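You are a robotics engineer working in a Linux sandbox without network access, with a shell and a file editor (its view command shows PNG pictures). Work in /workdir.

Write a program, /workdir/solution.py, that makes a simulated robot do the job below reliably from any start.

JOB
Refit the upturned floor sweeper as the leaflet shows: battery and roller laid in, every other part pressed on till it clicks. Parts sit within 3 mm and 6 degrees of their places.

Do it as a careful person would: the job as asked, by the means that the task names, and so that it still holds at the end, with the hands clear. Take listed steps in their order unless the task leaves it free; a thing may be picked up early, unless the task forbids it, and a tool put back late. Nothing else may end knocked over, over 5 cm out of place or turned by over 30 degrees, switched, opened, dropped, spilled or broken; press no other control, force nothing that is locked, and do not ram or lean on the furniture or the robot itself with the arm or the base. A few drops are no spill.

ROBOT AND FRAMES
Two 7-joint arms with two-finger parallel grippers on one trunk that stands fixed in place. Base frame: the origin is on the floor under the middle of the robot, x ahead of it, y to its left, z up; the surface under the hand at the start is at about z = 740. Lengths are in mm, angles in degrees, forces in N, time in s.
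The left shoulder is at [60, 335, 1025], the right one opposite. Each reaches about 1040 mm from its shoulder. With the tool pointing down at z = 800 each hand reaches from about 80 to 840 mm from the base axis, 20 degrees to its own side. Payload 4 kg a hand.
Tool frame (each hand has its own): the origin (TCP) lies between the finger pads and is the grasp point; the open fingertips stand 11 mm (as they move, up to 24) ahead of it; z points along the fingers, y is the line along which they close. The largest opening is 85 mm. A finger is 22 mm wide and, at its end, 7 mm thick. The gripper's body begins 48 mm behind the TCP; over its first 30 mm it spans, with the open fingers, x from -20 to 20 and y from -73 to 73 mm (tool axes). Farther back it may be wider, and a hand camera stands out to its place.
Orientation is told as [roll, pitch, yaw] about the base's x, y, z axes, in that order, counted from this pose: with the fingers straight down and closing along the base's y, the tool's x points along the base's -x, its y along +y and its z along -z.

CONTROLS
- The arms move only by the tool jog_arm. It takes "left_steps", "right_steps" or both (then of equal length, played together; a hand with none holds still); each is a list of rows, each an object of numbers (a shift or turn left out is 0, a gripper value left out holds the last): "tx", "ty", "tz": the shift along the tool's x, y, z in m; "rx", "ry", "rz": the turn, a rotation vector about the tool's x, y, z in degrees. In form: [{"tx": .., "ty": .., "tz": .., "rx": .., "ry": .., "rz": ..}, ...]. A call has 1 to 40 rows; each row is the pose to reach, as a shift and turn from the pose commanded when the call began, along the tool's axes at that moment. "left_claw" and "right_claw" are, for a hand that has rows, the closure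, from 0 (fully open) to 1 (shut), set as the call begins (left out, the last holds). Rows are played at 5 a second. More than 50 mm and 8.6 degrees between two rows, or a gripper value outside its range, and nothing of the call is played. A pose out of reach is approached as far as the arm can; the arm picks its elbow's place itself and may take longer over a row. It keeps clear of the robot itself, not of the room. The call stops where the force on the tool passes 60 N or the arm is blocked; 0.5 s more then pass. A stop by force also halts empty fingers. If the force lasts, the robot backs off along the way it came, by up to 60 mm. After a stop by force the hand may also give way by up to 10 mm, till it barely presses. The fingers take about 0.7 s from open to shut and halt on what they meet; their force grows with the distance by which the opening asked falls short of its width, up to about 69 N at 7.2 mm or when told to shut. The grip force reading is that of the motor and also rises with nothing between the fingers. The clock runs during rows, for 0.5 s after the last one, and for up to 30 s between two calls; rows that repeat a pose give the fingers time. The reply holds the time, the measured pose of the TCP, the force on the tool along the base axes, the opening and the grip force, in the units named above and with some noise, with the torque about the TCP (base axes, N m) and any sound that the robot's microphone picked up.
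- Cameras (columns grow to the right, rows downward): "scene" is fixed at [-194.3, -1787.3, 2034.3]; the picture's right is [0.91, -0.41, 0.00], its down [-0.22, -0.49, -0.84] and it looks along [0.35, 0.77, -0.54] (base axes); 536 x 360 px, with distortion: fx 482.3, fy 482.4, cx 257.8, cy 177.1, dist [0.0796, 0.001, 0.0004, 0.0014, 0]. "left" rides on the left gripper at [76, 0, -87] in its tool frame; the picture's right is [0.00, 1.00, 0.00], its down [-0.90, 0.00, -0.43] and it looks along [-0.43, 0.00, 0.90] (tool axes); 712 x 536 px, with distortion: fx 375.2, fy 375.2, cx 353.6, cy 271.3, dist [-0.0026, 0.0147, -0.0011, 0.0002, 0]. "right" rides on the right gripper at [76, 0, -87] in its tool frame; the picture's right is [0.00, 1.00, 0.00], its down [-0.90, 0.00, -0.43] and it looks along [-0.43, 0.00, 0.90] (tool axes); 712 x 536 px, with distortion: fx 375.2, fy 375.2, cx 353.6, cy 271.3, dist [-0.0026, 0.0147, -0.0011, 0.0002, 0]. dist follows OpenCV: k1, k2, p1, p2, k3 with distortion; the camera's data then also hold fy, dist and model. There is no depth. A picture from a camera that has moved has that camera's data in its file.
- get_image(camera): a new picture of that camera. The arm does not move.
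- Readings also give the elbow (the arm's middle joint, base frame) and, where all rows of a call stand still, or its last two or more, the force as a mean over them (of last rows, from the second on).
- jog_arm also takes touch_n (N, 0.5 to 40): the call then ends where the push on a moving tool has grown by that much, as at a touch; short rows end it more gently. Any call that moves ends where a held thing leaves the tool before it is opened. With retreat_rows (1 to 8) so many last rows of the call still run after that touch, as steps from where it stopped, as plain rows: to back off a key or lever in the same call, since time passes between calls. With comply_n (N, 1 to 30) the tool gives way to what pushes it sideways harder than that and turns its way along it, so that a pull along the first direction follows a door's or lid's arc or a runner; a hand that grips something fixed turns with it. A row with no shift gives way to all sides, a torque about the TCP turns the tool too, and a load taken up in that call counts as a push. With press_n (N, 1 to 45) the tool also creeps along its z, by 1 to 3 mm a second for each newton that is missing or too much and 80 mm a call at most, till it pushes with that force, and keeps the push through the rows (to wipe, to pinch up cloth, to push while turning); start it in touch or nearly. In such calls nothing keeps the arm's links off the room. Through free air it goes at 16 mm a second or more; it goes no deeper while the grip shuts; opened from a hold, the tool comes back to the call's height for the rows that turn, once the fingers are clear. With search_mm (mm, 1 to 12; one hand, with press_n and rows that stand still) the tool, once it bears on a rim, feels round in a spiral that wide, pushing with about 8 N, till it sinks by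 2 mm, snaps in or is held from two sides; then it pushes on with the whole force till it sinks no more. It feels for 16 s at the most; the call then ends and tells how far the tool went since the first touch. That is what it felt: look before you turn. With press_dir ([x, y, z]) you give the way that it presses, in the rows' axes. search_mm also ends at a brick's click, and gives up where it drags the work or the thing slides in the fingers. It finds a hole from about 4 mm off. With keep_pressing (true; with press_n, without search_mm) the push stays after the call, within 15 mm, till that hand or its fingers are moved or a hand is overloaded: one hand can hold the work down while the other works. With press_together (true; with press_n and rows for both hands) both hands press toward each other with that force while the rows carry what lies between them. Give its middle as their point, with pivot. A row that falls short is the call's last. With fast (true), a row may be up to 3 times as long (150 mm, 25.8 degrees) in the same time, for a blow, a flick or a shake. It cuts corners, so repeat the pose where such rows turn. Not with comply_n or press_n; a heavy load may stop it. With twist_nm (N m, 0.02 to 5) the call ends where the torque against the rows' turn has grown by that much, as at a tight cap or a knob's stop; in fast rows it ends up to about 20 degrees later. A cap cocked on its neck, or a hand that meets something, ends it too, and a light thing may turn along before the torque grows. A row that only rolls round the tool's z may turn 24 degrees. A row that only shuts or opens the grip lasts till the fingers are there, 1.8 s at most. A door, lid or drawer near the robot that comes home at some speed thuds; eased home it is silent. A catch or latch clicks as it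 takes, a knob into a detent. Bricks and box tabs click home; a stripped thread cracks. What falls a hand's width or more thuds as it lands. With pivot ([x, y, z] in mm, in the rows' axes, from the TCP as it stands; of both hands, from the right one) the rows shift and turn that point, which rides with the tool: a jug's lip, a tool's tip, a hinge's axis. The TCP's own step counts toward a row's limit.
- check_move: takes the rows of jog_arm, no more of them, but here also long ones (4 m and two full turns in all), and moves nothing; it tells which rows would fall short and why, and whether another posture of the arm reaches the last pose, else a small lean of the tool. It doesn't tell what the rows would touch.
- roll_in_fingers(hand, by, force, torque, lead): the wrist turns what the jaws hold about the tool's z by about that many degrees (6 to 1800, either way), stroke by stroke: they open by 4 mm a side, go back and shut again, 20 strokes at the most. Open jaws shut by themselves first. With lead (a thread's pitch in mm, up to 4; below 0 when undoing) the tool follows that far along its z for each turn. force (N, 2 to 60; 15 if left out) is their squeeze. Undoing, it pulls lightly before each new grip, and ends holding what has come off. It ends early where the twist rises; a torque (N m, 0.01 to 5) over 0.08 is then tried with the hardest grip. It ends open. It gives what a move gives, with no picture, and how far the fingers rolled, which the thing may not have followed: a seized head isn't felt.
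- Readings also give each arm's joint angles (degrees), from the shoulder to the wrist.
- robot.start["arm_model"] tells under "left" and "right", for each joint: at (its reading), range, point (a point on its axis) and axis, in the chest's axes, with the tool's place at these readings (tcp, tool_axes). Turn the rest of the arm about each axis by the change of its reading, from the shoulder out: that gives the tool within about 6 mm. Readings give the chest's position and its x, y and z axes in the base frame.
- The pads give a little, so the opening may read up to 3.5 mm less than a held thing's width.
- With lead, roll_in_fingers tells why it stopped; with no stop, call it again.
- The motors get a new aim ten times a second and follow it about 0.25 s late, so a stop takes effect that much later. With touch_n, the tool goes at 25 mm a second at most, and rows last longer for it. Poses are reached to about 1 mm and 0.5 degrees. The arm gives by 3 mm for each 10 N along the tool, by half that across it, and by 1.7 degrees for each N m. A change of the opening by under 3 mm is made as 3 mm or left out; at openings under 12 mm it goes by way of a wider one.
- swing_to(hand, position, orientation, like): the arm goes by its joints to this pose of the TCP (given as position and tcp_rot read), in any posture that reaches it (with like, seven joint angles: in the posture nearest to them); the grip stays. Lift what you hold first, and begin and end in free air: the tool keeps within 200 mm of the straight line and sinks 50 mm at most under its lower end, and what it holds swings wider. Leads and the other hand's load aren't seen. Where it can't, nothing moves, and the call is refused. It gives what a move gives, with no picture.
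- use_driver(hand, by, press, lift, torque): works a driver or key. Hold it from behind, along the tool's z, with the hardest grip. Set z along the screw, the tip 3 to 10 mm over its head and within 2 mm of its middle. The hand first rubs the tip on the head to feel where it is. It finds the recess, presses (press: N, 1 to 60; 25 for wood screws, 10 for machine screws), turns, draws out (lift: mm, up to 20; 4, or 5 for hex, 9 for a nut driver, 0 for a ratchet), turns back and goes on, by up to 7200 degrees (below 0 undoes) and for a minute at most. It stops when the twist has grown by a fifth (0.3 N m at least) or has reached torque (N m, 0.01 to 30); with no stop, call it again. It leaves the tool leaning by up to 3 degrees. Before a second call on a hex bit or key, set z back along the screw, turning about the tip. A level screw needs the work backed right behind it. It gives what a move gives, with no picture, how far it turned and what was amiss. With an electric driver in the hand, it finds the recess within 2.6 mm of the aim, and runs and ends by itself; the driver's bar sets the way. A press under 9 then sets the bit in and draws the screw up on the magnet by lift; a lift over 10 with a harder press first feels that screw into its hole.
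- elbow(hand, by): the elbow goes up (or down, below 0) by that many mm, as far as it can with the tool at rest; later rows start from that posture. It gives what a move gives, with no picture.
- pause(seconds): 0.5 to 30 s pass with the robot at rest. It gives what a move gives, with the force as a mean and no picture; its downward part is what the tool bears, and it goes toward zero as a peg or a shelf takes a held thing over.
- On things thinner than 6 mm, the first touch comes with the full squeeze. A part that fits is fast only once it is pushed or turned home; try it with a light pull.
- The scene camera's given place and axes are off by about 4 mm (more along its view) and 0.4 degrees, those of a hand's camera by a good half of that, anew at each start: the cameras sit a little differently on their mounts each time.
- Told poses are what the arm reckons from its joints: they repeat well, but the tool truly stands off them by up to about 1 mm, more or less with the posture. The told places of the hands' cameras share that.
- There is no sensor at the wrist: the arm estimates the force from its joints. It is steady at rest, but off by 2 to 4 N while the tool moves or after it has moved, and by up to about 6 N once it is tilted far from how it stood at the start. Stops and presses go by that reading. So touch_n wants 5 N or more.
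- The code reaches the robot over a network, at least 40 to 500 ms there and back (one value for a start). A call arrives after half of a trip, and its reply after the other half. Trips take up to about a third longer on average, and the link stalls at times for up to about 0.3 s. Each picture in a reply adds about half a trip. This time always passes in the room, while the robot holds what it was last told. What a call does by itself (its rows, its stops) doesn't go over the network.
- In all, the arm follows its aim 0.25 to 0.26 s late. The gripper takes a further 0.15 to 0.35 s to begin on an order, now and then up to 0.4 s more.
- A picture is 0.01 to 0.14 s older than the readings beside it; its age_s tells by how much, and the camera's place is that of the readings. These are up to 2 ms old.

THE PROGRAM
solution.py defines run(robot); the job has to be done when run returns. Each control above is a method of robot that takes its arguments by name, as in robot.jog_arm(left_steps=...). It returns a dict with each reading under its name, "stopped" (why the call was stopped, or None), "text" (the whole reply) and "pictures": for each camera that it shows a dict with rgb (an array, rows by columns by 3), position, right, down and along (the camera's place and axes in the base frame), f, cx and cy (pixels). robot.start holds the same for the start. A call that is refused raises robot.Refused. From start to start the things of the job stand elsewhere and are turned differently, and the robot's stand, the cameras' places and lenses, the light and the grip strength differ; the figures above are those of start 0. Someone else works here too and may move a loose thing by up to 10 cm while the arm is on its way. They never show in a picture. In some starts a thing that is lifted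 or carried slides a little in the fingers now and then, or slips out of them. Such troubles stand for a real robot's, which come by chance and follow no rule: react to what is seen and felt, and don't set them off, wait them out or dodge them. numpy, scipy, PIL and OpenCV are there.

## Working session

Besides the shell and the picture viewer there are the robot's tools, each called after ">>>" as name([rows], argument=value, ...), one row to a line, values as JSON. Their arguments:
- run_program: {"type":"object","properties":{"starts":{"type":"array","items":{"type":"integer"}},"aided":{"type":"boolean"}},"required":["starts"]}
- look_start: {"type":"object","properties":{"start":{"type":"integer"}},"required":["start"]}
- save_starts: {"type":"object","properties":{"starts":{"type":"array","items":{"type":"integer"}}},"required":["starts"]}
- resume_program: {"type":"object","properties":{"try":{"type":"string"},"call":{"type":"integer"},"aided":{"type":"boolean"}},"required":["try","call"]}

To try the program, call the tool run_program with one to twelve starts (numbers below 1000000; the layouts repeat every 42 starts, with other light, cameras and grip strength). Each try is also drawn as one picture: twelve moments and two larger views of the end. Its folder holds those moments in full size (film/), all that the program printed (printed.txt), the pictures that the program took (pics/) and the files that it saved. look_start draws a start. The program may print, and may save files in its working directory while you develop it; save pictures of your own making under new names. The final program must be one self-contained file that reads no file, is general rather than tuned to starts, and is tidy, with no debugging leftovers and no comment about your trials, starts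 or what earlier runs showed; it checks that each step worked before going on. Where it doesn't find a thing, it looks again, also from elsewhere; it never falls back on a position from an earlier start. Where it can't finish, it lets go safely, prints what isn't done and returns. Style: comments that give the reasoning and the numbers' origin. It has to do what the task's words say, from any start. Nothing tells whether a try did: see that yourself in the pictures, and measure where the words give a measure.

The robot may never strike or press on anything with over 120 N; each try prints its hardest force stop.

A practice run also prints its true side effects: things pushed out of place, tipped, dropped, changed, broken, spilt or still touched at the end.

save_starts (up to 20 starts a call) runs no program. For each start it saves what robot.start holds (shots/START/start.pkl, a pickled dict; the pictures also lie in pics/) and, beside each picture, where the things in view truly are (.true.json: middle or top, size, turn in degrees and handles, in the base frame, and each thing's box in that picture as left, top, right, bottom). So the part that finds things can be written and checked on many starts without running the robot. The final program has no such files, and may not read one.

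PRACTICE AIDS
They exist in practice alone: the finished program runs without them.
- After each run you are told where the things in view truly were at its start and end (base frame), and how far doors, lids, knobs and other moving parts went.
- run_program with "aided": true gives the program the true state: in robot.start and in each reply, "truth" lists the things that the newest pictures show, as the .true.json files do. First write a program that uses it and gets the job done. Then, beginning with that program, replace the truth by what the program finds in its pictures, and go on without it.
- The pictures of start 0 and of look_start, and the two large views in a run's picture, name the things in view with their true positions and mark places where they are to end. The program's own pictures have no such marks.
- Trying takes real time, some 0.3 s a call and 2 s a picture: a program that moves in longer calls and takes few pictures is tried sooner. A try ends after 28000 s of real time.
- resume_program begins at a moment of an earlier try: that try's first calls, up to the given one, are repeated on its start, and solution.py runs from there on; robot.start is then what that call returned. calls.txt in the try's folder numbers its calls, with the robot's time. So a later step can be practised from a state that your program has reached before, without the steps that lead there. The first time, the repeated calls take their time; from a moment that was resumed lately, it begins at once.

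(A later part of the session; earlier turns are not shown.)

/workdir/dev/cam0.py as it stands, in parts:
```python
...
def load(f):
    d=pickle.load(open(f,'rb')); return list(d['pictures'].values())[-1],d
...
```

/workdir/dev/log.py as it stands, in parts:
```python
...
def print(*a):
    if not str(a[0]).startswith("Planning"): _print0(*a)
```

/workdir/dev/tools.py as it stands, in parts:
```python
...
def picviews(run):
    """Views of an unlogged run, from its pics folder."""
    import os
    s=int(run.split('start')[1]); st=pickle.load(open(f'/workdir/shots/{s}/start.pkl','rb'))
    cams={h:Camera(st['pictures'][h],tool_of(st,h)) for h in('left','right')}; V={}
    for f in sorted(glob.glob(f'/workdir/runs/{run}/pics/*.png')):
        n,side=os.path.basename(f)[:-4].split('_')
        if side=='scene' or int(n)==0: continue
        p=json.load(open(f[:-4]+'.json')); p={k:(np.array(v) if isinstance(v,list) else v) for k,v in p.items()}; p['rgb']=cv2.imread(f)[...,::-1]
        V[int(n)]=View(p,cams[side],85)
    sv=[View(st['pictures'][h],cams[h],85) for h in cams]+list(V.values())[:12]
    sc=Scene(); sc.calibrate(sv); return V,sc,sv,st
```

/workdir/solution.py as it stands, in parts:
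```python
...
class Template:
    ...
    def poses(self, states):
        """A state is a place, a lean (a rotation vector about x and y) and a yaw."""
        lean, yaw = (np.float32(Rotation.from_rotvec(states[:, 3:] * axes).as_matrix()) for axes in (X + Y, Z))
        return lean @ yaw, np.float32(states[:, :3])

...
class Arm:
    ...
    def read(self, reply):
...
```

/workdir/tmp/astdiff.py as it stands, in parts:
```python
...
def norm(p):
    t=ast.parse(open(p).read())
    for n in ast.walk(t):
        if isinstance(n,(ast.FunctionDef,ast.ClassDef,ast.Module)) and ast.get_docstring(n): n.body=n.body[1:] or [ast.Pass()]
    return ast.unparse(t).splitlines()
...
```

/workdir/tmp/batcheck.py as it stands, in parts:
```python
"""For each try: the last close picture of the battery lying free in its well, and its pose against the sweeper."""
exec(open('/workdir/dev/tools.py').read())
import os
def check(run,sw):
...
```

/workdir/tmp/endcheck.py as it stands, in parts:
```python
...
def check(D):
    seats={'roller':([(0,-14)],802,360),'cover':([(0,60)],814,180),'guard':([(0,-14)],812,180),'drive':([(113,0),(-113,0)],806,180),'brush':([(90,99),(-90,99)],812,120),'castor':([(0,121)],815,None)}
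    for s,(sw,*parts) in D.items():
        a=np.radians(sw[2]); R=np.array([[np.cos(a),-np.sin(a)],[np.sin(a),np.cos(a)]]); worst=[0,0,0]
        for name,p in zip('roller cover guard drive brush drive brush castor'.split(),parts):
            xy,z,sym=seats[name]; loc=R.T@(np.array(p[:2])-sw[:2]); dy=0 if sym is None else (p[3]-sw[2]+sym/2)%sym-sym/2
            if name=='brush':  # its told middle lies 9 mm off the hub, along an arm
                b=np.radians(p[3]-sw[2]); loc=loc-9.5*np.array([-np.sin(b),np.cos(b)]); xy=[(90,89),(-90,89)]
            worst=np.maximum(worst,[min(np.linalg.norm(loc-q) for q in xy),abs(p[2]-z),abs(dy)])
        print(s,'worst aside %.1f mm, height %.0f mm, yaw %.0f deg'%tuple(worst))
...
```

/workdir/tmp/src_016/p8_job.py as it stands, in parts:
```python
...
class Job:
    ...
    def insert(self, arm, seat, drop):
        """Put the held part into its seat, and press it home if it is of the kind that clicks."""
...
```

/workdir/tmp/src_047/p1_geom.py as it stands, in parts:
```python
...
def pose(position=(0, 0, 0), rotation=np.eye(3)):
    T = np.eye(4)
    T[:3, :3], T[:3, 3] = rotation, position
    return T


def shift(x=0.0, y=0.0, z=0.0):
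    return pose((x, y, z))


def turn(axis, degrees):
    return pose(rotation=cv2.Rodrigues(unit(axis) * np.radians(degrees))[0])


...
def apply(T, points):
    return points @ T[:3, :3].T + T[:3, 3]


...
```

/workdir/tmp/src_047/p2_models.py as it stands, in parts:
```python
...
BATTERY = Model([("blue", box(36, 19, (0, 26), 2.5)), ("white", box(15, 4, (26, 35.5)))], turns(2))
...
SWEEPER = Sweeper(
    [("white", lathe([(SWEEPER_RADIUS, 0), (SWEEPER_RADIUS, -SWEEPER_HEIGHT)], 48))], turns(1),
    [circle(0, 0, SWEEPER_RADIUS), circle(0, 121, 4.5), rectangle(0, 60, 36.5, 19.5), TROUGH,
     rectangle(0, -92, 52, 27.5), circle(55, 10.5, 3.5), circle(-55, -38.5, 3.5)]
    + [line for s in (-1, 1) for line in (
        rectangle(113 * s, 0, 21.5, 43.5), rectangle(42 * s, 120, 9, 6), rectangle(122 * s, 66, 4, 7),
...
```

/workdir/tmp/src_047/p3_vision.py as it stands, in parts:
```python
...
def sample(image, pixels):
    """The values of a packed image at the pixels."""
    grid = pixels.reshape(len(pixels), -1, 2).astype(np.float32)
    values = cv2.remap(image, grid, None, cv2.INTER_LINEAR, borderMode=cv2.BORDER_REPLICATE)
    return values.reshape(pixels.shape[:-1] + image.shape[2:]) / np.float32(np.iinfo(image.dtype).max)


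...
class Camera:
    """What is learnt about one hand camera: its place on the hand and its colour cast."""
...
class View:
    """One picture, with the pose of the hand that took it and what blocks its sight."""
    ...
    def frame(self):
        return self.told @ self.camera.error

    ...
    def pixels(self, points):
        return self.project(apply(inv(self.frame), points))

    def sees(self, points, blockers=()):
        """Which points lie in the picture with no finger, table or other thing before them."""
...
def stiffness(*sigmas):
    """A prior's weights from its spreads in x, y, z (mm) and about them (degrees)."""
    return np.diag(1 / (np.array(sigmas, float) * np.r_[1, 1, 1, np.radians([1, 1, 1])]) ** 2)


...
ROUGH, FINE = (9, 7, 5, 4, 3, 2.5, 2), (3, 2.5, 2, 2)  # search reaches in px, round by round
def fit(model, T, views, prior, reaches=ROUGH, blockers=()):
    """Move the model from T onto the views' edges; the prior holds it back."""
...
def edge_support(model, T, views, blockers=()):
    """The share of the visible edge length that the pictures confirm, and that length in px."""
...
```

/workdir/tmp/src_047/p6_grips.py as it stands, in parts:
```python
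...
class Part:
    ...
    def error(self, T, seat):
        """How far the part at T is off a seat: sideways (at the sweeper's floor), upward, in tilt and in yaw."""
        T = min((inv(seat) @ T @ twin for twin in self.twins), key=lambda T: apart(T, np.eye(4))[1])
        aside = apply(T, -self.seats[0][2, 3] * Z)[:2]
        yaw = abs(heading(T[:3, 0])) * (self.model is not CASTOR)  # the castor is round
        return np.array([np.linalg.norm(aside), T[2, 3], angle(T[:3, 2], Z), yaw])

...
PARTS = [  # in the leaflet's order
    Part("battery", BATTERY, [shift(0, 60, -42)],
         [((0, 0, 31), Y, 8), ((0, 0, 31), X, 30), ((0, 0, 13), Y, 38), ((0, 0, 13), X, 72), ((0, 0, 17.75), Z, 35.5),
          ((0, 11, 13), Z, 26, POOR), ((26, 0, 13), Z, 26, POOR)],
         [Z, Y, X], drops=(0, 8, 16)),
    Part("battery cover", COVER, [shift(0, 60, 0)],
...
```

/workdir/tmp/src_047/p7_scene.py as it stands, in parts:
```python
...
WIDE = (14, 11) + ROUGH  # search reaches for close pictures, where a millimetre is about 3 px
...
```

>>> run_program(starts=[404,405,406,407,408,409], aided=false)

```text
start 404: the program ran to its end; ended at 685 s after 302 calls; force stops 0; side effects: none; picture: runs/051_start404/film.png
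truly, at the start (base frame, mm): floor sweeper middle [552.0, 48.0, 775.0], turned -92.0 degrees; battery pack middle [621.0, 338.0, 776.0], turned -87.0 degrees; brush roller middle [451.0, 468.0, 774.0], turned -118.0 degrees; battery cover middle [625.0, -188.0, 761.0], turned -90.0 degrees; roller guard middle [483.0, -291.0, 759.0], turned 0.0 degrees; drive unit middle [394.0, 296.0, 779.0], turned -120.0 degrees; side brush middle [529.0, 333.0, 759.0], turned -87.0 degrees; drive unit middle [396.0, -194.0, 779.0], turned -141.0 degrees; side brush middle [533.0, -189.0, 759.0], turned -90.0 degrees; ball castor middle [613.0, 434.0, 763.0], turned -87.0 degrees; guard board middle [523.0, -229.0, 749.0], turned -90.0 degrees; roller board middle [517.0, 367.0, 749.0], turned -87.0 degrees
truly, at the end (base frame, mm): floor sweeper middle [555.0, 48.0, 775.0], turned -92.0 degrees; brush roller middle [541.0, 49.0, 802.0], turned -92.0 degrees; battery cover middle [615.0, 45.0, 814.0], turned -92.0 degrees; roller guard middle [541.0, 48.0, 812.0], turned 88.0 degrees; drive unit middle [560.0, 161.0, 806.0], turned 88.0 degrees; side brush middle [658.0, 134.0, 812.0], turned -92.0 degrees; drive unit middle [551.0, -65.0, 806.0], turned -93.0 degrees; side brush middle [650.0, -46.0, 812.0], turned -92.0 degrees; ball castor middle [676.0, 43.0, 815.0], turned -115.0 degrees; roller board middle [516.0, 367.0, 749.0], turned -87.0 degrees; guard board middle [523.0, -229.0, 749.0], turned -90.0 degrees
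Planning again: the drive unit is not where it was.

start 405: the program ran to its end; ended at 752 s after 295 calls; force stops 0; side effects: none; picture: runs/051_start405/film.png
truly, at the start (base frame, mm): floor sweeper middle [546.0, -17.0, 775.0], turned -88.0 degrees; battery pack middle [613.0, 233.0, 776.0], turned -88.0 degrees; brush roller middle [544.0, 377.0, 772.0], turned -84.0 degrees; battery cover middle [631.0, -278.0, 761.0], turned -87.0 degrees; roller guard middle [494.0, -386.0, 759.0], turned 3.0 degrees; drive unit middle [375.0, 378.0, 774.0], turned 92.0 degrees; side brush middle [520.0, 229.0, 759.0], turned -88.0 degrees; drive unit middle [424.0, -288.0, 788.0], turned 3.0 degrees; side brush middle [539.0, -282.0, 759.0], turned -87.0 degrees; ball castor middle [606.0, 330.0, 763.0], turned -88.0 degrees; roller board middle [508.0, 264.0, 749.0], turned -88.0 degrees; guard board middle [531.0, -322.0, 749.0], turned -87.0 degrees; sweeper leaflet middle [846.0, -49.0, 873.0], turned -88.0 degrees
truly, at the end (base frame, mm): floor sweeper middle [546.0, -17.0, 775.0], turned -88.0 degrees; brush roller middle [533.0, -17.0, 802.0], turned -88.0 degrees; battery cover middle [606.0, -15.0, 814.0], turned -88.0 degrees; roller guard middle [532.0, -17.0, 812.0], turned 92.0 degrees; drive unit middle [543.0, 96.0, 806.0], turned -88.0 degrees; side brush middle [643.0, 76.0, 812.0], turned -89.0 degrees; drive unit middle [550.0, -130.0, 806.0], turned -88.0 degrees; side brush middle [648.0, -104.0, 812.0], turned -88.0 degrees; ball castor middle [667.0, -13.0, 815.0], turned -101.0 degrees; guard board middle [531.0, -322.0, 749.0], turned -87.0 degrees; roller board middle [508.0, 264.0, 749.0], turned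 -88.0 degrees
Planning again: the drive unit slipped out of the fingers.

start 406: the program ran to its end; ended at 750 s after 301 calls; force stops 0; side effects: none; picture: runs/051_start406/film.png
truly, at the start (base frame, mm): floor sweeper middle [569.0, -26.0, 775.0], turned -88.0 degrees; battery pack middle [631.0, 223.0, 776.0], turned -90.0 degrees; brush roller middle [400.0, 365.0, 773.0], turned -74.0 degrees; battery cover middle [635.0, -287.0, 761.0], turned -88.0 degrees; roller guard middle [497.0, -393.0, 759.0], turned 2.0 degrees; drive unit middle [390.0, 204.0, 779.0], turned -113.0 degrees; side brush middle [538.0, 223.0, 759.0], turned -90.0 degrees; drive unit middle [410.0, -275.0, 779.0], turned -128.0 degrees; side brush middle [544.0, -290.0, 759.0], turned -88.0 degrees; ball castor middle [550.0, 431.0, 757.0], turned -76.0 degrees; roller board middle [528.0, 258.0, 749.0], turned -90.0 degrees; guard board middle [535.0, -330.0, 749.0], turned -88.0 degrees
truly, at the end (base frame, mm): floor sweeper middle [570.0, -26.0, 775.0], turned -88.0 degrees; brush roller middle [556.0, -26.0, 802.0], turned -88.0 degrees; battery cover middle [630.0, -24.0, 814.0], turned -88.0 degrees; roller guard middle [556.0, -27.0, 812.0], turned 92.0 degrees; drive unit middle [566.0, 87.0, 806.0], turned -88.0 degrees; side brush middle [666.0, 67.0, 812.0], turned -88.0 degrees; drive unit middle [574.0, -139.0, 806.0], turned 92.0 degrees; side brush middle [672.0, -113.0, 812.0], turned -88.0 degrees; ball castor middle [691.0, -22.0, 815.0], turned 29.0 degrees; guard board middle [535.0, -330.0, 749.0], turned -88.0 degrees; roller board middle [527.0, 258.0, 749.0], turned -90.0 degrees
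Planning again: the ball castor slipped out of the fingers.

start 407: the program ran to its end; ended at 756 s after 303 calls; force stops 0; side effects: none; picture: runs/051_start407/film.png
truly, at the start (base frame, mm): floor sweeper middle [664.0, -29.0, 775.0], turned 94.0 degrees; battery pack middle [733.0, 225.0, 776.0], turned -90.0 degrees; brush roller middle [868.0, 348.0, 757.0], turned -88.0 degrees; battery cover middle [727.0, -290.0, 761.0], turned -96.0 degrees; roller guard middle [575.0, -377.0, 759.0], turned -6.0 degrees; drive unit middle [625.0, 336.0, 779.0], turned 73.0 degrees; side brush middle [641.0, 225.0, 759.0], turned -90.0 degrees; drive unit middle [525.0, -286.0, 779.0], turned 163.0 degrees; side brush middle [636.0, -280.0, 759.0], turned -96.0 degrees; ball castor middle [730.0, 322.0, 763.0], turned -90.0 degrees; roller board middle [630.0, 260.0, 749.0], turned -90.0 degrees; guard board middle [621.0, -319.0, 749.0], turned -96.0 degrees
truly, at the end (base frame, mm): floor sweeper middle [666.0, -29.0, 775.0], turned 94.0 degrees; brush roller middle [680.0, -27.0, 802.0], turned 94.0 degrees; battery cover middle [606.0, -33.0, 814.0], turned -86.0 degrees; roller guard middle [680.0, -28.0, 812.0], turned -86.0 degrees; drive unit middle [658.0, 84.0, 806.0], turned 94.0 degrees; side brush middle [578.0, 46.0, 812.0], turned -146.0 degrees; drive unit middle [674.0, -141.0, 806.0], turned -86.0 degrees; side brush middle [590.0, -115.0, 812.0], turned -26.0 degrees; ball castor middle [545.0, -37.0, 815.0], turned -106.0 degrees; guard board middle [621.0, -319.0, 749.0], turned -96.0 degrees
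truly, parts that move: pizza box right front ear turns from 90 (shut) to 0 (open) degrees: -0 at the start, -0 to -0 on the way, -0 at the end
Planning again: the drive unit is not where it was.

start 408: the program ran to its end; ended at 758 s after 319 calls; force stops 0; side effects: none; picture: runs/051_start408/film.png
truly, at the start (base frame, mm): floor sweeper middle [573.0, 18.0, 775.0], turned -89.0 degrees; battery pack middle [683.0, 263.0, 776.0], turned -101.0 degrees; brush roller middle [555.0, 554.0, 757.0], turned -5.0 degrees; battery cover middle [682.0, -230.0, 761.0], turned -90.0 degrees; roller guard middle [633.0, -385.0, 755.0], turned -22.0 degrees; drive unit middle [465.0, 257.0, 779.0], turned -101.0 degrees; side brush middle [592.0, 279.0, 759.0], turned -101.0 degrees; drive unit middle [486.0, -318.0, 779.0], turned 45.0 degrees; side brush middle [591.0, -230.0, 759.0], turned -90.0 degrees; ball castor middle [698.0, 359.0, 763.0], turned -101.0 degrees; guard board middle [580.0, -270.0, 749.0], turned -90.0 degrees; roller board middle [588.0, 316.0, 749.0], turned -101.0 degrees; sweeper leaflet middle [896.0, -94.0, 873.0], turned -94.0 degrees
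truly, at the end (base frame, mm): floor sweeper middle [574.0, 19.0, 775.0], turned -90.0 degrees; brush roller middle [560.0, 19.0, 802.0], turned -90.0 degrees; battery cover middle [634.0, 19.0, 814.0], turned -90.0 degrees; roller guard middle [560.0, 18.0, 812.0], turned 91.0 degrees; drive unit middle [573.0, 132.0, 806.0], turned -89.0 degrees; side brush middle [672.0, 109.0, 812.0], turned -90.0 degrees; drive unit middle [575.0, -94.0, 806.0], turned 90.0 degrees; side brush middle [673.0, -71.0, 812.0], turned -90.0 degrees; ball castor middle [695.0, 20.0, 815.0], turned -128.0 degrees; roller board middle [588.0, 316.0, 749.0], turned -101.0 degrees; guard board middle [580.0, -270.0, 749.0], turned -90.0 degrees
truly, parts that move: pizza box right front ear turns from 90 (shut) to 0 (open) degrees: -0 at the start, -0 to -0 on the way, -0 at the end
Planning again: the drive unit slipped out of the fingers.

start 409: the program ran to its end; ended at 715 s after 298 calls; force stops 0; side effects: none; picture: runs/051_start409/film.png
truly, at the start (base frame, mm): floor sweeper middle [576.0, -39.0, 775.0], turned -91.0 degrees; battery pack middle [628.0, 203.0, 776.0], turned -91.0 degrees; brush roller middle [481.0, 301.0, 775.0], turned -1.0 degrees; battery cover middle [632.0, -292.0, 761.0], turned -91.0 degrees; roller guard middle [487.0, -391.0, 759.0], turned -1.0 degrees; drive unit middle [420.0, 205.0, 788.0], turned -1.0 degrees; side brush middle [536.0, 204.0, 759.0], turned -91.0 degrees; drive unit middle [438.0, -284.0, 779.0], turned 169.0 degrees; side brush middle [540.0, -290.0, 759.0], turned -91.0 degrees; ball castor middle [496.0, 354.0, 755.0], turned -173.0 degrees; guard board middle [529.0, -330.0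, 749.0], turned -91.0 degrees; roller board middle [525.0, 239.0, 749.0], turned -91.0 degrees
truly, at the end (base frame, mm): floor sweeper middle [579.0, -38.0, 775.0], turned -91.0 degrees; brush roller middle [564.0, -39.0, 802.0], turned -91.0 degrees; battery cover middle [639.0, -40.0, 814.0], turned -91.0 degrees; roller guard middle [565.0, -38.0, 812.0], turned 89.0 degrees; drive unit middle [581.0, 75.0, 806.0], turned 89.0 degrees; side brush middle [679.0, 49.0, 812.0], turned -92.0 degrees; drive unit middle [576.0, -151.0, 806.0], turned -91.0 degrees; side brush middle [675.0, -130.0, 812.0], turned -91.0 degrees; ball castor middle [700.0, -41.0, 815.0], turned 113.0 degrees; guard board middle [529.0, -330.0, 749.0], turned -91.0 degrees; roller board middle [525.0, 239.0, 749.0], turned -90.0 degrees
Planning again: the battery is not where it was.
```

```bash
cd /workdir && cat > tmp/e50.py <<'EOF'
import sys; sys.path.insert(0,'tmp')
from endcheck import check
check({
392:[(595,102,-88),(581,102,802,-89),(655,104,814,-88),(581,101,812,-88),(592,215,806,92),(691,195,812,-88),(598,-11,806,-89),(696,15,812,-88),(716,105,815,0)],
393:[(509,11,-90),(495,10,802,-90),(569,11,814,-90),(495,11,812,-90),(508,124,806,-90),(607,101,812,-90),(509,-102,806,-90),(607,-80,812,-92),(630,11,815,0)],
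394:[(566,20,-88),(552,19,802,-88),(626,21,814,-88),(552,19,812,92),(563,132,806,92),(662,113,812,-89),(570,-93,806,-88),(668,-67,812,-89),(687,23,815,0)],
395:[(575,-80,-92),(561,-80,802,-92),(635,-82,814,-92),(561,-80,812,88),(579,33,806,88),(660,-2,812,148),(571,-193,806,-92),(670,-174,812,-93),(696,-85,815,0)],
396:[(623,-86,-92),(609,-86,802,-92),(683,-88,814,-92),(609,-86,812,88),(626,27,806,88),(724,1,812,-93),(619,-199,806,-92),(719,-179,812,-92),(743,-90,815,0)],
397:[(542,-40,-95),(528,-39,802,-95),(601,-45,814,-95),(528,-38,812,85),(551,73,806,85),(648,41,812,-95),(532,-152,806,-95),(632,-137,812,-93),(662,-50,815,0)],
398:[(543,13,-89),(530,13,802,-89),(603,13,814,-90),(529,13,812,91),(542,126,806,-89),(641,104,812,-90),(544,-100,806,-89),(643,-76,812,-89),(664,14,815,0)],
399:[(589,-40,-85),(575,-40,802,-85),(649,-34,814,95),(575,-41,812,95),(578,73,806,-85),(679,59,812,-85),(599,-152,806,95),(696,-120,812,-85),(709,-29,815,0)],
400:[(544,111,-90),(529,110,802,-90),(604,110,814,-90),(530,111,812,90),(544,224,806,-90),(643,200,812,-91),(543,-2,806,-90),(642,20,812,-90),(665,110,815,0)],
401:[(509,80,-91),(495,79,802,-91),(569,79,814,-91),(495,80,812,89),(510,193,806,-91),(609,169,812,-90),(507,-33,806,-91),(606,-11,812,-91),(630,78,815,0)],
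402:[(580,16,-91),(565,16,802,-91),(640,15,814,-91),(566,16,812,89),(581,129,806,89),(680,104,812,-91),(578,-97,806,-91),(677,-76,812,-91),(701,14,815,0)],
403:[(539,-30,-91),(525,-31,802,-91),(599,-31,814,-90),(525,-30,812,89),(540,83,806,-91),(638,58,812,-91),(538,-143,806,89),(636,-121,812,-90),(660,-32,815,0)]})
EOF
python3 tmp/e50.py; for d in runs/050_*; do echo "== $d"; cat $d/printed.txt; done
python3 tmp/batcheck.py 050 392,595,102,-88 393,509,11,-90 394,566,20,-88 395,575,-80,-92 396,620,-86,-91 397,542,-40,-95 398,543,13,-89 399,588,-40,-85 400,544,111,-90 401,509,80,-91 402,580,16,-91 403,538,-30,-91; ls -la tmp/a.png
```

```text
392 worst aside 1.2 mm, height 0 mm, yaw 1 deg
393 worst aside 1.0 mm, height 0 mm, yaw 2 deg
394 worst aside 1.3 mm, height 0 mm, yaw 1 deg
395 worst aside 2.2 mm, height 0 mm, yaw 1 deg
396 worst aside 1.0 mm, height 0 mm, yaw 1 deg
397 worst aside 1.0 mm, height 0 mm, yaw 2 deg
398 worst aside 1.2 mm, height 0 mm, yaw 1 deg
399 worst aside 1.5 mm, height 0 mm, yaw 0 deg
400 worst aside 1.4 mm, height 0 mm, yaw 1 deg
401 worst aside 1.2 mm, height 0 mm, yaw 1 deg
402 worst aside 1.0 mm, height 0 mm, yaw 0 deg
403 worst aside 1.2 mm, height 0 mm, yaw 1 deg
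== runs/050_start392
== runs/050_start393
Planning again: the ball castor does not sit in the fingers as thought.
== runs/050_start394
Planning again: the roller guard slipped out of the fingers.
== runs/050_start395
Planning again: the drive unit slipped out of the fingers.
== runs/050_start396
Planning again: the ball castor is not where it was.
== runs/050_start397
Planning again: the battery slipped out of the fingers.
== runs/050_start398
== runs/050_start399
Planning again: the ball castor slipped out of the fingers.
== runs/050_start400
Planning again: the drive unit slipped out of the fingers.
== runs/050_start401
== runs/050_start402
Planning again: the ball castor lies otherwise than planned.
== runs/050_start403
Planning again: the battery slipped out of the fingers.
Planning again: the drive unit is not where it was.
050_start392 054_left.png support 0.79 aside, up, tilt, yaw [ 0.3 -1.2  0.8  0. ]
050_start393 055_left.png support 0.80 aside, up, tilt, yaw [ 0.3 -1.1  0.9  0.1]
050_start394 058_left.png support 0.77 aside, up, tilt, yaw [ 0.8 -0.2  0.1  0.2]
050_start395 057_left.png support 0.84 aside, up, tilt, yaw [ 0.2 -0.9  0.9  0. ]
050_start396 085_left.png support 0.84 aside, up, tilt, yaw [ 0.1 -1.4  0.4  0.3]
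050_start397 075_left.png support 0.79 aside, up, tilt, yaw [ 0.5 -1.1  1.   0.1]
050_start398 058_left.png support 0.80 aside, up, tilt, yaw [ 1.  -0.9  0.6  0.3]
050_start399 055_left.png support 0.75 aside, up, tilt, yaw [ 2.1 -5.5  3.3  1.3]
050_start400 057_left.png support 0.74 aside, up, tilt, yaw [ 1.9 -5.4  2.6  1. ]
050_start401 055_left.png support 0.83 aside, up, tilt, yaw [ 0.4 -1.1  0.8  0.2]
050_start402 055_left.png support 0.82 aside, up, tilt, yaw [ 0.6 -0.9  0.9  0.3]
050_start403 086_left.png support 0.77 aside, up, tilt, yaw [ 1.  -1.   0.3  0.2]
-rw-r--r-- 1 agent agent 623837 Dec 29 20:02 tmp/a.png
```

```bash
cd /workdir && cp tmp/a.png tmp/bat050.png && cat > tmp/e51.py <<'EOF'
import sys; sys.path.insert(0,'tmp')
from endcheck import check
check({
404:[(555,48,-92),(541,49,802,-92),(615,45,814,-92),(541,48,812,88),(560,161,806,88),(658,134,812,-92),(551,-65,806,-93),(650,-46,812,-92),(676,43,815,0)],
405:[(546,-17,-88),(533,-17,802,-88),(606,-15,814,-88),(532,-17,812,92),(543,96,806,-88),(643,76,812,-89),(550,-130,806,-88),(648,-104,812,-88),(667,-13,815,0)],
406:[(570,-26,-88),(556,-26,802,-88),(630,-24,814,-88),(556,-27,812,92),(566,87,806,-88),(666,67,812,-88),(574,-139,806,92),(672,-113,812,-88),(691,-22,815,0)],
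407:[(666,-29,94),(680,-27,802,94),(606,-33,814,-86),(680,-28,812,-86),(658,84,806,94),(578,46,812,-146),(674,-141,806,-86),(590,-115,812,-26),(545,-37,815,0)],
408:[(574,19,-90),(560,19,802,-90),(634,19,814,-90),(560,18,812,91),(573,132,806,-89),(672,109,812,-90),(575,-94,806,90),(673,-71,812,-90),(695,20,815,0)],
409:[(579,-38,-91),(564,-39,802,-91),(639,-40,814,-91),(565,-38,812,89),(581,75,806,89),(679,49,812,-92),(576,-151,806,-91),(675,-130,812,-91),(700,-41,815,0)]})
EOF
python3 tmp/e51.py
python3 tmp/batcheck.py 051 404,554,48,-92 405,546,-17,-88 406,570,-26,-88 407,665,-29,94 408,574,19,-90 409,578,-38,-91; cp tmp/a.png tmp/bat051.png
echo; echo "all prints of this version:"; cat runs/0{48,49,50,51}_start*/printed.txt | sort | uniq -c | sort -rn
echo "tries with any print:"; grep -l . runs/0{48,49,50,51}_start*/printed.txt | wc -l
echo "tries with slips:"; grep -l slipped runs/0{48,49,50,51}_start*/printed.txt | wc -l
echo "slips:"; cat runs/0{48,49,50,51}_start*/printed.txt | grep -c slipped
echo "thuds:"; grep -il thud runs/0{48,49,50,51}_start*/calls.txt | wc -l; head -5 runs/051_start409/calls.txt; ls runs/051_start409
```

```text
404 worst aside 1.5 mm, height 0 mm, yaw 1 deg
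405 worst aside 1.7 mm, height 0 mm, yaw 1 deg
406 worst aside 0.8 mm, height 0 mm, yaw 0 deg
407 worst aside 2.8 mm, height 0 mm, yaw 0 deg
408 worst aside 1.0 mm, height 0 mm, yaw 1 deg
409 worst aside 1.6 mm, height 0 mm, yaw 1 deg
051_start404 056_left.png support 0.83 aside, up, tilt, yaw [ 0.5 -1.2  0.8  0.4]
051_start405 056_left.png support 0.75 aside, up, tilt, yaw [ 2.1 -4.9  3.1  1.4]
051_start406 056_left.png support 0.76 aside, up, tilt, yaw [ 0.4 -0.9  0.4  0.3]
051_start407 055_left.png support 0.75 aside, up, tilt, yaw [ 2.2 -5.1  3.7  1.3]
051_start408 055_left.png support 0.78 aside, up, tilt, yaw [ 0.6 -1.8  1.2  0.5]
051_start409 068_left.png support 0.76 aside, up, tilt, yaw [ 0.6 -1.1  0.9  0.4]

all prints of this version:
     10 Planning again: the drive unit slipped out of the fingers.
      6 Planning again: the drive unit is not where it was.
      3 Planning again: the ball castor does not sit in the fingers as thought.
      2 Planning again: the roller guard slipped out of the fingers.
      2 Planning again: the drive unit lies otherwise than planned.
      2 Planning again: the battery slipped out of the fingers.
      2 Planning again: the battery is not where it was.
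      2 Planning again: the ball castor slipped out of the fingers.
      2 Planning again: the ball castor lies otherwise than planned.
      1 Planning again: the roller is not where it was.
      1 Planning again: the fingers did not close on the battery as planned.
      1 Planning again: the ball castor is not where it was.
tries with any print:
28
tries with slips:
13
slips:
16
thuds:
0
1 4.1 s jog_arm
2 7.5 s jog_arm
3 7.7 s get_image
4 11.5 s jog_arm
5 11.9 s get_image
calls.txt
film
film.png
pics
printed.txt
solution.py
```

View /workdir/tmp/bat050.png

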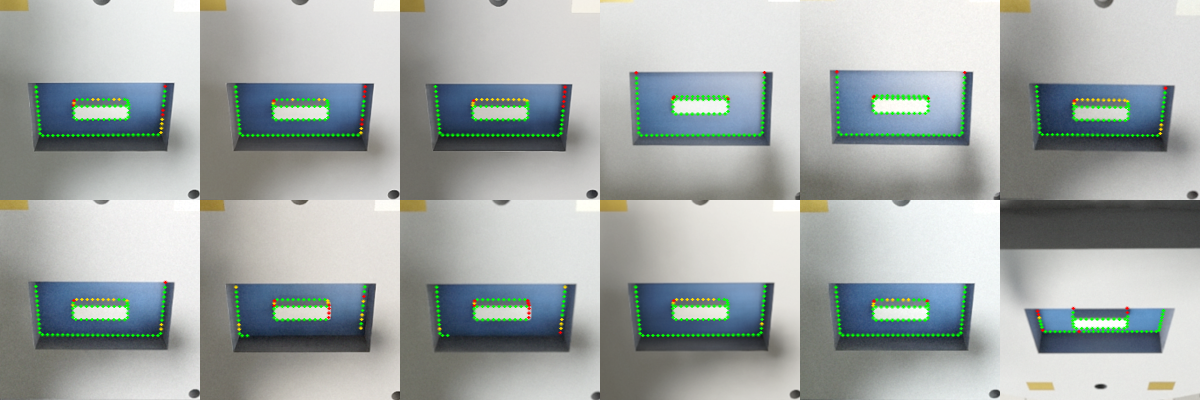

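View /workdir/tmp/bat051.png

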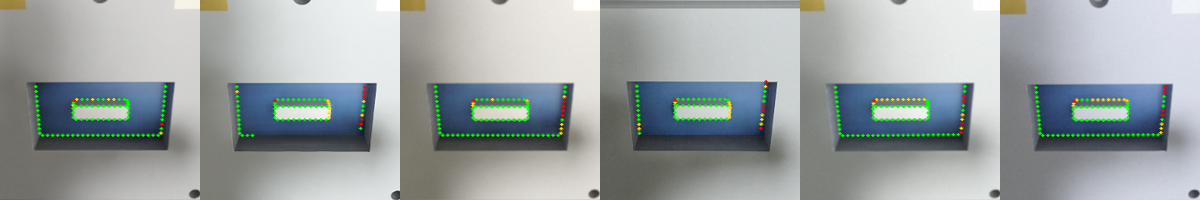

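View /workdir/runs/050_start403/film.png

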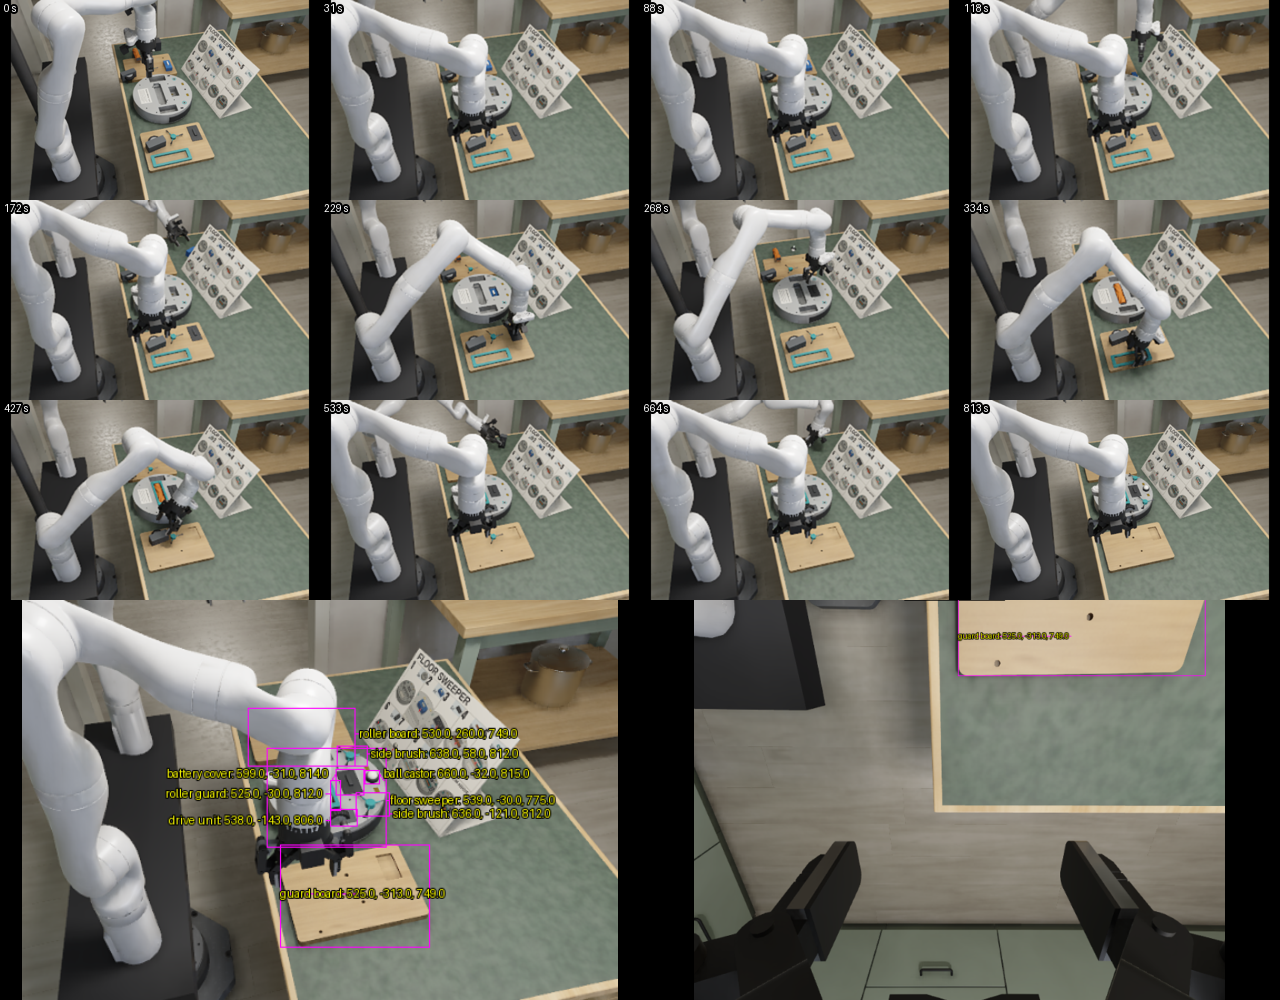

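```bash
cd /workdir && grep -n -E "^(WIDE|NARROW|CLOSE|FINE)\b|^def fit|^def stiffness|^def edge_support" solution.py && sed -n "$(grep -n '^def fit' solution.py | head -1 | cut -d: -f1),+48p" solution.py && grep -n -A12 "^BATTERY" solution.py | head -50; cat dev/tools.py | head -60
```

```text
524:def stiffness(*sigmas):
533:def fit(model, T, views, prior, reaches=ROUGH, blockers=()):
551:def edge_support(model, T, views, blockers=()):
1381:WIDE = (14, 11) + ROUGH  # search reaches for close pictures, where a millimetre is about 3 px
def fit(model, T, views, prior, reaches=ROUGH, blockers=()):
    """Move the model from T onto the views' edges; the prior holds it back."""
    anchor = T
    for count, reach in enumerate(reaches):
        if count % 2 == 0:
            seen = outlines(model, T, views, blockers)
        for outline in seen:
            outline.match(T, reach)
        for _ in range(2):
            H, g = prior.copy(), prior @ offset(T, anchor)
            for outline in seen:
                residual, weight, J, _ = outline.equations(T, 0.6 * reach)
                H += J.T @ (J * weight[:, None])
                g += J.T @ (residual * weight)
            T = nudged(T, np.linalg.solve(H, g))
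    return T


def edge_support(model, T, views, blockers=()):
    """The share of the visible edge length that the pictures confirm, and that length in px."""
    confirmed = total = 0.0
    for outline in outlines(model, T, views, blockers):
        outline.match(T, 2.5)
        confirmed += outline.length @ (outline.strength * np.exp(-0.5 * (outline.gap / 1.1) ** 2))
        total += outline.length.sum()
    return confirmed / (total + 20), total


def colour_support(model, T, views, blockers=()):
    """How well the model's visible surface has its own colours in the pictures, from 0 to 1."""
    chances = [0.0]
    for view in views:
        index = model.seen_patches(apply(inv(T), view.frame[:3, 3]))[::3]
        index = index[view.sees(apply(T, model.patches[index]), blockers)]
        if len(index):
            seen = colour_chances(sample(view.rgb, view.pixels(apply(T, model.patches[index]))), view.camera.white)
            chances += [row[COLOURS.index(colour)] for row, colour in zip(seen, model.patch_colours[index])]
    return np.mean(chances)


def calibrate(model, T, views, prior):
    """Fit a model's pose and a camera's error on its mount together, from that camera's views."""
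    camera, anchor = views[0].camera, T
    prior = block_diag(prior, stiffness(2.5, 2.5, 2.5, 0.3, 0.3, 0.3))  # the stated size of that error
    for reach in ROUGH + FINE:
        seen = outlines(model, T, views, ())
        for outline in seen:
            outline.match(T, reach)
        for _ in range(2):
246:BATTERY = Model([("blue", box(36, 19, (0, 26), 2.5)), ("white", box(15, 4, (26, 35.5)))], turns(2))
247-COVER = Model([("grey", box(36, 19, (-6, 0), 2.0)), ("grey", box(43, 25, (0, 3), 0.8, 0.8)),
248-               ("grey", box(19, 5.7, (2, 12.8), head=0.8))], turns(2), peg=6)
249-ROLLER = Model([("orange", apply(ALONG_X, lathe([(16.7, -69), (16.7, 69)], 24))),
250-                ("grey", box((69, 79), 14, (-8, 8))), ("grey", box((-79, -69), 14, (-8, 8)))],
251-               [a @ b for a in turns(2) for b in turns(2, X)])
252-GUARD = Model([("teal", apply(T, corners)) for T in turns(2) for corners in (
253-    box(71, (18.5, 28.5), (0, 9)),
254-    np.vstack([rounded_slab((75, 85), 28.5, (0, 9), 4), box((71, 75), 28.5, (0, 9))]),
255-    stem(3, 7) + (55, 24.5, 0))], turns(2), peg=7)
256-DRIVE = Model([("grey", box(21, 43, (0, 35), 3.0)),
257-               ("grey", apply(AXLE, lathe([(26, -9.5), (28, -7.5), (28, 7.5), (26, 9.5)]))),
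258-               ("grey", apply(AXLE, lathe([(18.5, -10), (18.5, 10)])))], turns(2))
import glob,pickle,time,sys,json
for _f in sorted(glob.glob('/workdir/src/p*.py')): exec(compile(open(_f).read(),_f,'exec'))
np.set_printoptions(precision=2,suppress=True,linewidth=160)
def tool_of(d,h): return pose(d[h+'_position'],Rotation.from_euler('xyz',d[h+'_tcp_rot'],degrees=True).as_matrix())@DOWN
STARTS=(2,3,5,7,10,13,14,17,22,27,29,30)
def survey(s,keep=None):
    d=pickle.load(open(f'/workdir/runs/010_start{s}/survey.pkl','rb'))
    cams={h:Camera(p,t) for h,p,t,w,_ in d[:2]}
    V=[View(p,cams[h],w) for i,(h,p,t,w,_) in enumerate(d) if keep is None or i in keep]
    truth={(x['name'],tuple(x['centre'])):x for e in d for x in (e[4] or [])}
    return V,list(truth.values()),cams
def desc(T): return f"{T[:3,3]} rpy {Rotation.from_matrix(T[:3,:3]).as_euler('xyz',degrees=True)}"
def overlay(model,T,v,blockers=(),size=420,gamma=.7,pad=1.1,match=True):
    c=v.pixels(apply(T,model.middle[None]))[0]; dist=np.linalg.norm(apply(T,model.middle)-v.frame[:3,3])
    r=model.radius*pad*v.focal[0]/dist+6; k=size/2/r
    A=np.array([[k,0,size/2-k*c[0]],[0,k,size/2-k*c[1]]])
    im=cv2.warpAffine((255*(v.rgb[...,::-1]/255)**gamma).astype(np.uint8),A,(size,size),flags=cv2.INTER_CUBIC)
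    for o in outlines(model,T,[v],blockers):
        o.match(T,2.5); px=v.pixels(apply(T,o.points))*k+A[:,2]
        for p,s,g in zip(px,o.strength,o.gap):
            col=(0,255,0) if s>.4 and abs(g)<.7 else (0,220,255) if s>.4 and abs(g)<1.5 else (0,0,255)
            cv2.circle(im,tuple(int(x) for x in p*16),16,col,-1,cv2.LINE_AA,4)
    return im
def grid(ims,cols,out='/workdir/tmp/a.png'):
    ims=list(ims)
    while len(ims)%cols: ims.append(ims[0]*0)
    cv2.imwrite(out,np.vstack([np.hstack(ims[i:i+cols]) for i in range(0,len(ims),cols)]))
def note(*a): pass

class FakeRobot:
    pass
def runviews(run,upto=27):
    """Rebuild cameras and scene from a run's survey pictures."""
    import re,os
    s=int(run.split('start')[1])%42
    lines=open(f'/workdir/runs/{run}/log.txt').read().splitlines()
    widths={};w={'l':85,'r':85};tools={};last={}
    for l in lines:
        m=re.match(r'(\d+) (\w+) (\w) ',l)
        if not m: continue
        k=re.search(r' p=(\[.*?\]) r=(\[.*?\]) .* w=([\d.]+)',l)
        if k: w[m[3]]=float(k[3]); last[m[3]]=pose(eval(k[1]),Rotation.from_euler('xyz',eval(k[2]),degrees=True).as_matrix())@DOWN
        if m[2]=='get_image': widths[int(m[1])]=w[m[3]]; tools[int(m[1])]=last.get(m[3])
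    cams={};V={};truth={}
    st=pickle.load(open(f'/workdir/runs/{run}/start.pkl','rb')) if os.path.exists(f'/workdir/runs/{run}/start.pkl') else pickle.load(open(f'/workdir/shots/{s}/start.pkl','rb'))
    for h in('left','right'): cams[h]=Camera(st['pictures'][h],tool_of(st,h))
    for n in widths:
        side,p,tr=pickle.load(open(f'/workdir/runs/{run}/v{n}.pkl','rb'))
        V[n]=View(p,cams[side],widths[n]); truth[n]=tr
    sc=Scene(); sv=[View(st['pictures'][h],cams[h],85) for h in cams]+[v for n,v in V.items() if n<upto]
    sc.calibrate(sv)
    return V,sc,truth,sv
def record(*a,**k): pass
def recs(run): return pickle.load(open(f'/workdir/runs/{run}/rec.pkl','rb'))
def rpy(p,r): return pose(p,Rotation.from_euler('xyz',r,degrees=True).as_matrix())
def rviews(run,k):
    """Views of a record, as they were in the run."""
    st=pickle.load(open(f'/workdir/runs/{run}/start.pkl','rb')); out=[]
    for i,d in enumerate(k['views']):
        side,p,tr=pickle.load(open(f'/workdir/runs/{run}/v{d["n"]}.pkl','rb'))
```

```bash
cd /workdir && python3 - <<'EOF'
# Where does the told middle of a side brush lie against its hub? Solve offset and hub places from all told end poses.
import re, numpy as np
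rows=[]
for f in ['tmp/endcheck.py','tmp/e49.py','tmp/e50.py','tmp/e51.py']:
    for m in re.finditer(r'^(\d{3}):(\[.*?\])',open(f).read(),re.M):
        s=int(m.group(1)); P=eval(m.group(2)); sw=P[0]
        a=np.radians(sw[2]); R=np.array([[np.cos(a),-np.sin(a)],[np.sin(a),np.cos(a)]])
        for p in (P[5],P[7]):
            loc=R.T@(np.array(p[:2])-sw[:2]); rows.append((s,*loc,(p[3]-sw[2]+180)%360-180))
rows=np.array(rows); print(len(rows),'brushes')
b=np.radians(rows[:,3]); sgn=np.sign(rows[:,1])
A=np.vstack([np.c_[sgn,0*b,-np.sin(b)],np.c_[0*b,1+0*b,np.cos(b)]]); y=np.r_[rows[:,1],rows[:,2]]
x=np.linalg.lstsq(A,y,rcond=None)[0]; print('hub x, hub y, offset of the told middle',x.round(2))
r=(y-A@x).reshape(2,-1).T; n=np.linalg.norm(r,axis=1)
for i in np.argsort(-n)[:5]: print(int(rows[i,0]),'turn %.0f'%rows[i,3],'off %.1f'%n[i])
EOF
grep -n -E "side brush|BRUSH" solution.py | head
```

```text
84 brushes
hub x, hub y, offset of the told middle [89.98 88.05 10.62]
405 turn -1 off 1.5
381 turn 0 off 1.5
373 turn 0 off 1.5
387 turn -1 off 1.4
379 turn -121 off 1.4
228:    """The two pieces of a side brush's k-th arm, which rises by 7 degrees."""
263:BRUSH = Model([("teal", lathe([(12.7, 0), (12.7, 12)])), ("grey", stem(4, 10))] + tuft(0) + tuft(1) + tuft(2),
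1240:    Part("side brush", BRUSH, [shift(side * 90, 88, 0) for side in (1, -1)],
1474:        missing = [thing for model in (SWEEPER, BOARD, LEAFLET, GUARD, ROLLER, BRUSH, BATTERY, DRIVE, COVER, CASTOR)
1840:        if model is BRUSH:  # its round hub can also roll between them
```

```bash
cd /workdir && sed -i 's/loc=loc-9.5\*/loc=loc-10.6*/; s/xy=\[(90,89),(-90,89)\]/xy=[(90,88),(-90,88)]/' tmp/endcheck.py && (python3 tmp/endcheck.py; python3 tmp/e49.py; python3 tmp/e50.py; python3 tmp/e51.py) > tmp/all42.txt; wc -l < tmp/all42.txt; sort -k4 -n -r tmp/all42.txt | head -3; sort -k10 -n -r tmp/all42.txt | head -2; grep -vc "height 0 mm" tmp/all42.txt
cat > tmp/batcheck2.py <<'EOF'
"""The battery against its well, from every close picture that shows it lying there (not only the best one)."""
exec(open('/workdir/dev/tools.py').read())
import os,re
def check(run,sw):
    S=shift(sw[0],sw[1],810)@turn(Z,sw[2]); seat=PARTS[0].seats[0]; out=[]
    for f in [f for f in sorted(glob.glob(f'/workdir/runs/{run}/pics/*.png')) if 'scene' not in f][14:70]:
        p=json.load(open(f[:-4]+'.json')); p={k:(np.array(v) if isinstance(v,list) else v) for k,v in p.items()}; p['rgb']=cv2.imread(f)[...,::-1]
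        cam=Camera.__new__(Camera); cam.bias=np.eye(4); cam.error=np.eye(4); cam.white=np.ones(3,np.float32)
        cam.mount=pose((76,0,-87),np.array([[0,1,0],[-.9,0,-.43],[-.43,0,.9]]).T/[1,.9974,.9974])
        v=View(p,cam,85); pt=apply(S@seat,26*Z)
        if not v.sees(pt[None])[0] or np.linalg.norm(v.frame[:3,3]-pt)>330: continue
        T=fit(SWEEPER,S,[v],stiffness(10,10,1.5,.5,.5,5),reaches=WIDE)
        if edge_support(SWEEPER,T,[v])[0]<.55: continue
        px=sample(v.rgb,v.pixels(apply(T@seat,np.array([[25,0,26],[-25,0,26.]]))))
        if not (px[:,2]>1.15*px[:,0]).all(): continue
        fits=[]
        for reaches in (WIDE,ROUGH,ROUGH[-2:]+FINE):   # the same loose prior; keep the fit that explains most edge
            B=fit(BATTERY,T@seat,[v],stiffness(5,5,2,3,3,5),reaches=reaches,blockers=[(SWEEPER,T)])
            s,l=edge_support(BATTERY,B,[v],[(SWEEPER,T)]); fits.append((s*l,s,PARTS[0].error(B,T@seat)))
        out.append((os.path.basename(f),fits))
    print(run)
    for name,fits in out: print('   ',name,' | '.join('%3.0f px %.2f %s'%(e,s,err.round(1)) for e,s,err in fits))
for a in sys.argv[1:]: check(a.split(',')[0],list(map(float,a.split(',')[1:])))
EOF
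python3 tmp/batcheck2.py 050_start399,588,-40,-85 050_start400,544,111,-90 051_start405,546,-17,-88 051_start407,665,-29,94 051_start404,554,48,-92
```

```text
42
409 worst aside 1.6 mm, height 0 mm, yaw 1 deg
405 worst aside 1.6 mm, height 0 mm, yaw 1 deg
387 worst aside 1.5 mm, height 0 mm, yaw 1 deg
375 worst aside 1.3 mm, height 0 mm, yaw 3 deg
397 worst aside 1.0 mm, height 0 mm, yaw 2 deg
0
050_start399
    047_left.png  70 px 0.16 [5.7 1.6 3.3 0.1] |  67 px 0.13 [3.  0.3 3.4 0. ] |  85 px 0.17 [1.8 0.4 3.3 0.2]
    055_left.png 263 px 0.75 [ 2.1 -5.5  3.3  1.3] | 365 px 0.73 [ 0.7 -0.5  0.5  0.1] | 366 px 0.74 [ 0.7 -0.5  0.5  0. ]
050_start400
    048_left.png  93 px 0.18 [3.4 0.9 6.8 0.1] |  88 px 0.18 [3.4 0.9 6.7 0.5] |  58 px 0.11 [1.  0.1 0.2 0.1]
    057_left.png 261 px 0.74 [ 1.9 -5.4  2.6  1. ] | 272 px 0.73 [ 1.7 -5.   2.4  1. ] | 369 px 0.75 [ 0.8 -0.5  0.4  0.1]
    204_right.png 120 px 0.51 [5.9 0.2 9.1 0.1] |  79 px 0.42 [5.7 0.2 8.6 0.2] |  41 px 0.12 [2.2 0.6 4.  1.7]
051_start405
    048_left.png  91 px 0.21 [5.2 0.3 3.9 0.1] |  75 px 0.17 [5.1 1.  1.7 0.7] |  44 px 0.09 [0.7 0.1 0.3 1.5]
    056_left.png 263 px 0.75 [ 2.1 -4.9  3.1  1.4] | 371 px 0.76 [ 0.4 -0.3  0.8  0.1] | 370 px 0.76 [ 0.4 -0.3  0.8  0.1]
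051_start407
    047_left.png 126 px 0.29 [ 9.5  0.7 19.5  0.4] |  70 px 0.16 [4.8 0.1 2.8 0.6] |  67 px 0.13 [2.1 0.1 2.  0. ]
    055_left.png 262 px 0.75 [ 2.2 -5.1  3.7  1.3] | 260 px 0.74 [ 2.2 -5.2  3.4  1.2] | 381 px 0.76 [ 0.6 -0.8  0.5  0.2]
051_start404
    047_left.png 135 px 0.30 [ 9.4  1.4 19.7  0.5] |  80 px 0.16 [3.1 0.5 2.2 5.6] |  76 px 0.15 [ 0.5 -0.4  2.6  0.2]
    056_left.png 424 px 0.83 [ 0.5 -1.2  0.8  0.4] | 424 px 0.83 [ 0.5 -1.2  0.8  0.4] | 424 px 0.83 [ 0.5 -1.2  0.8  0.4]
```

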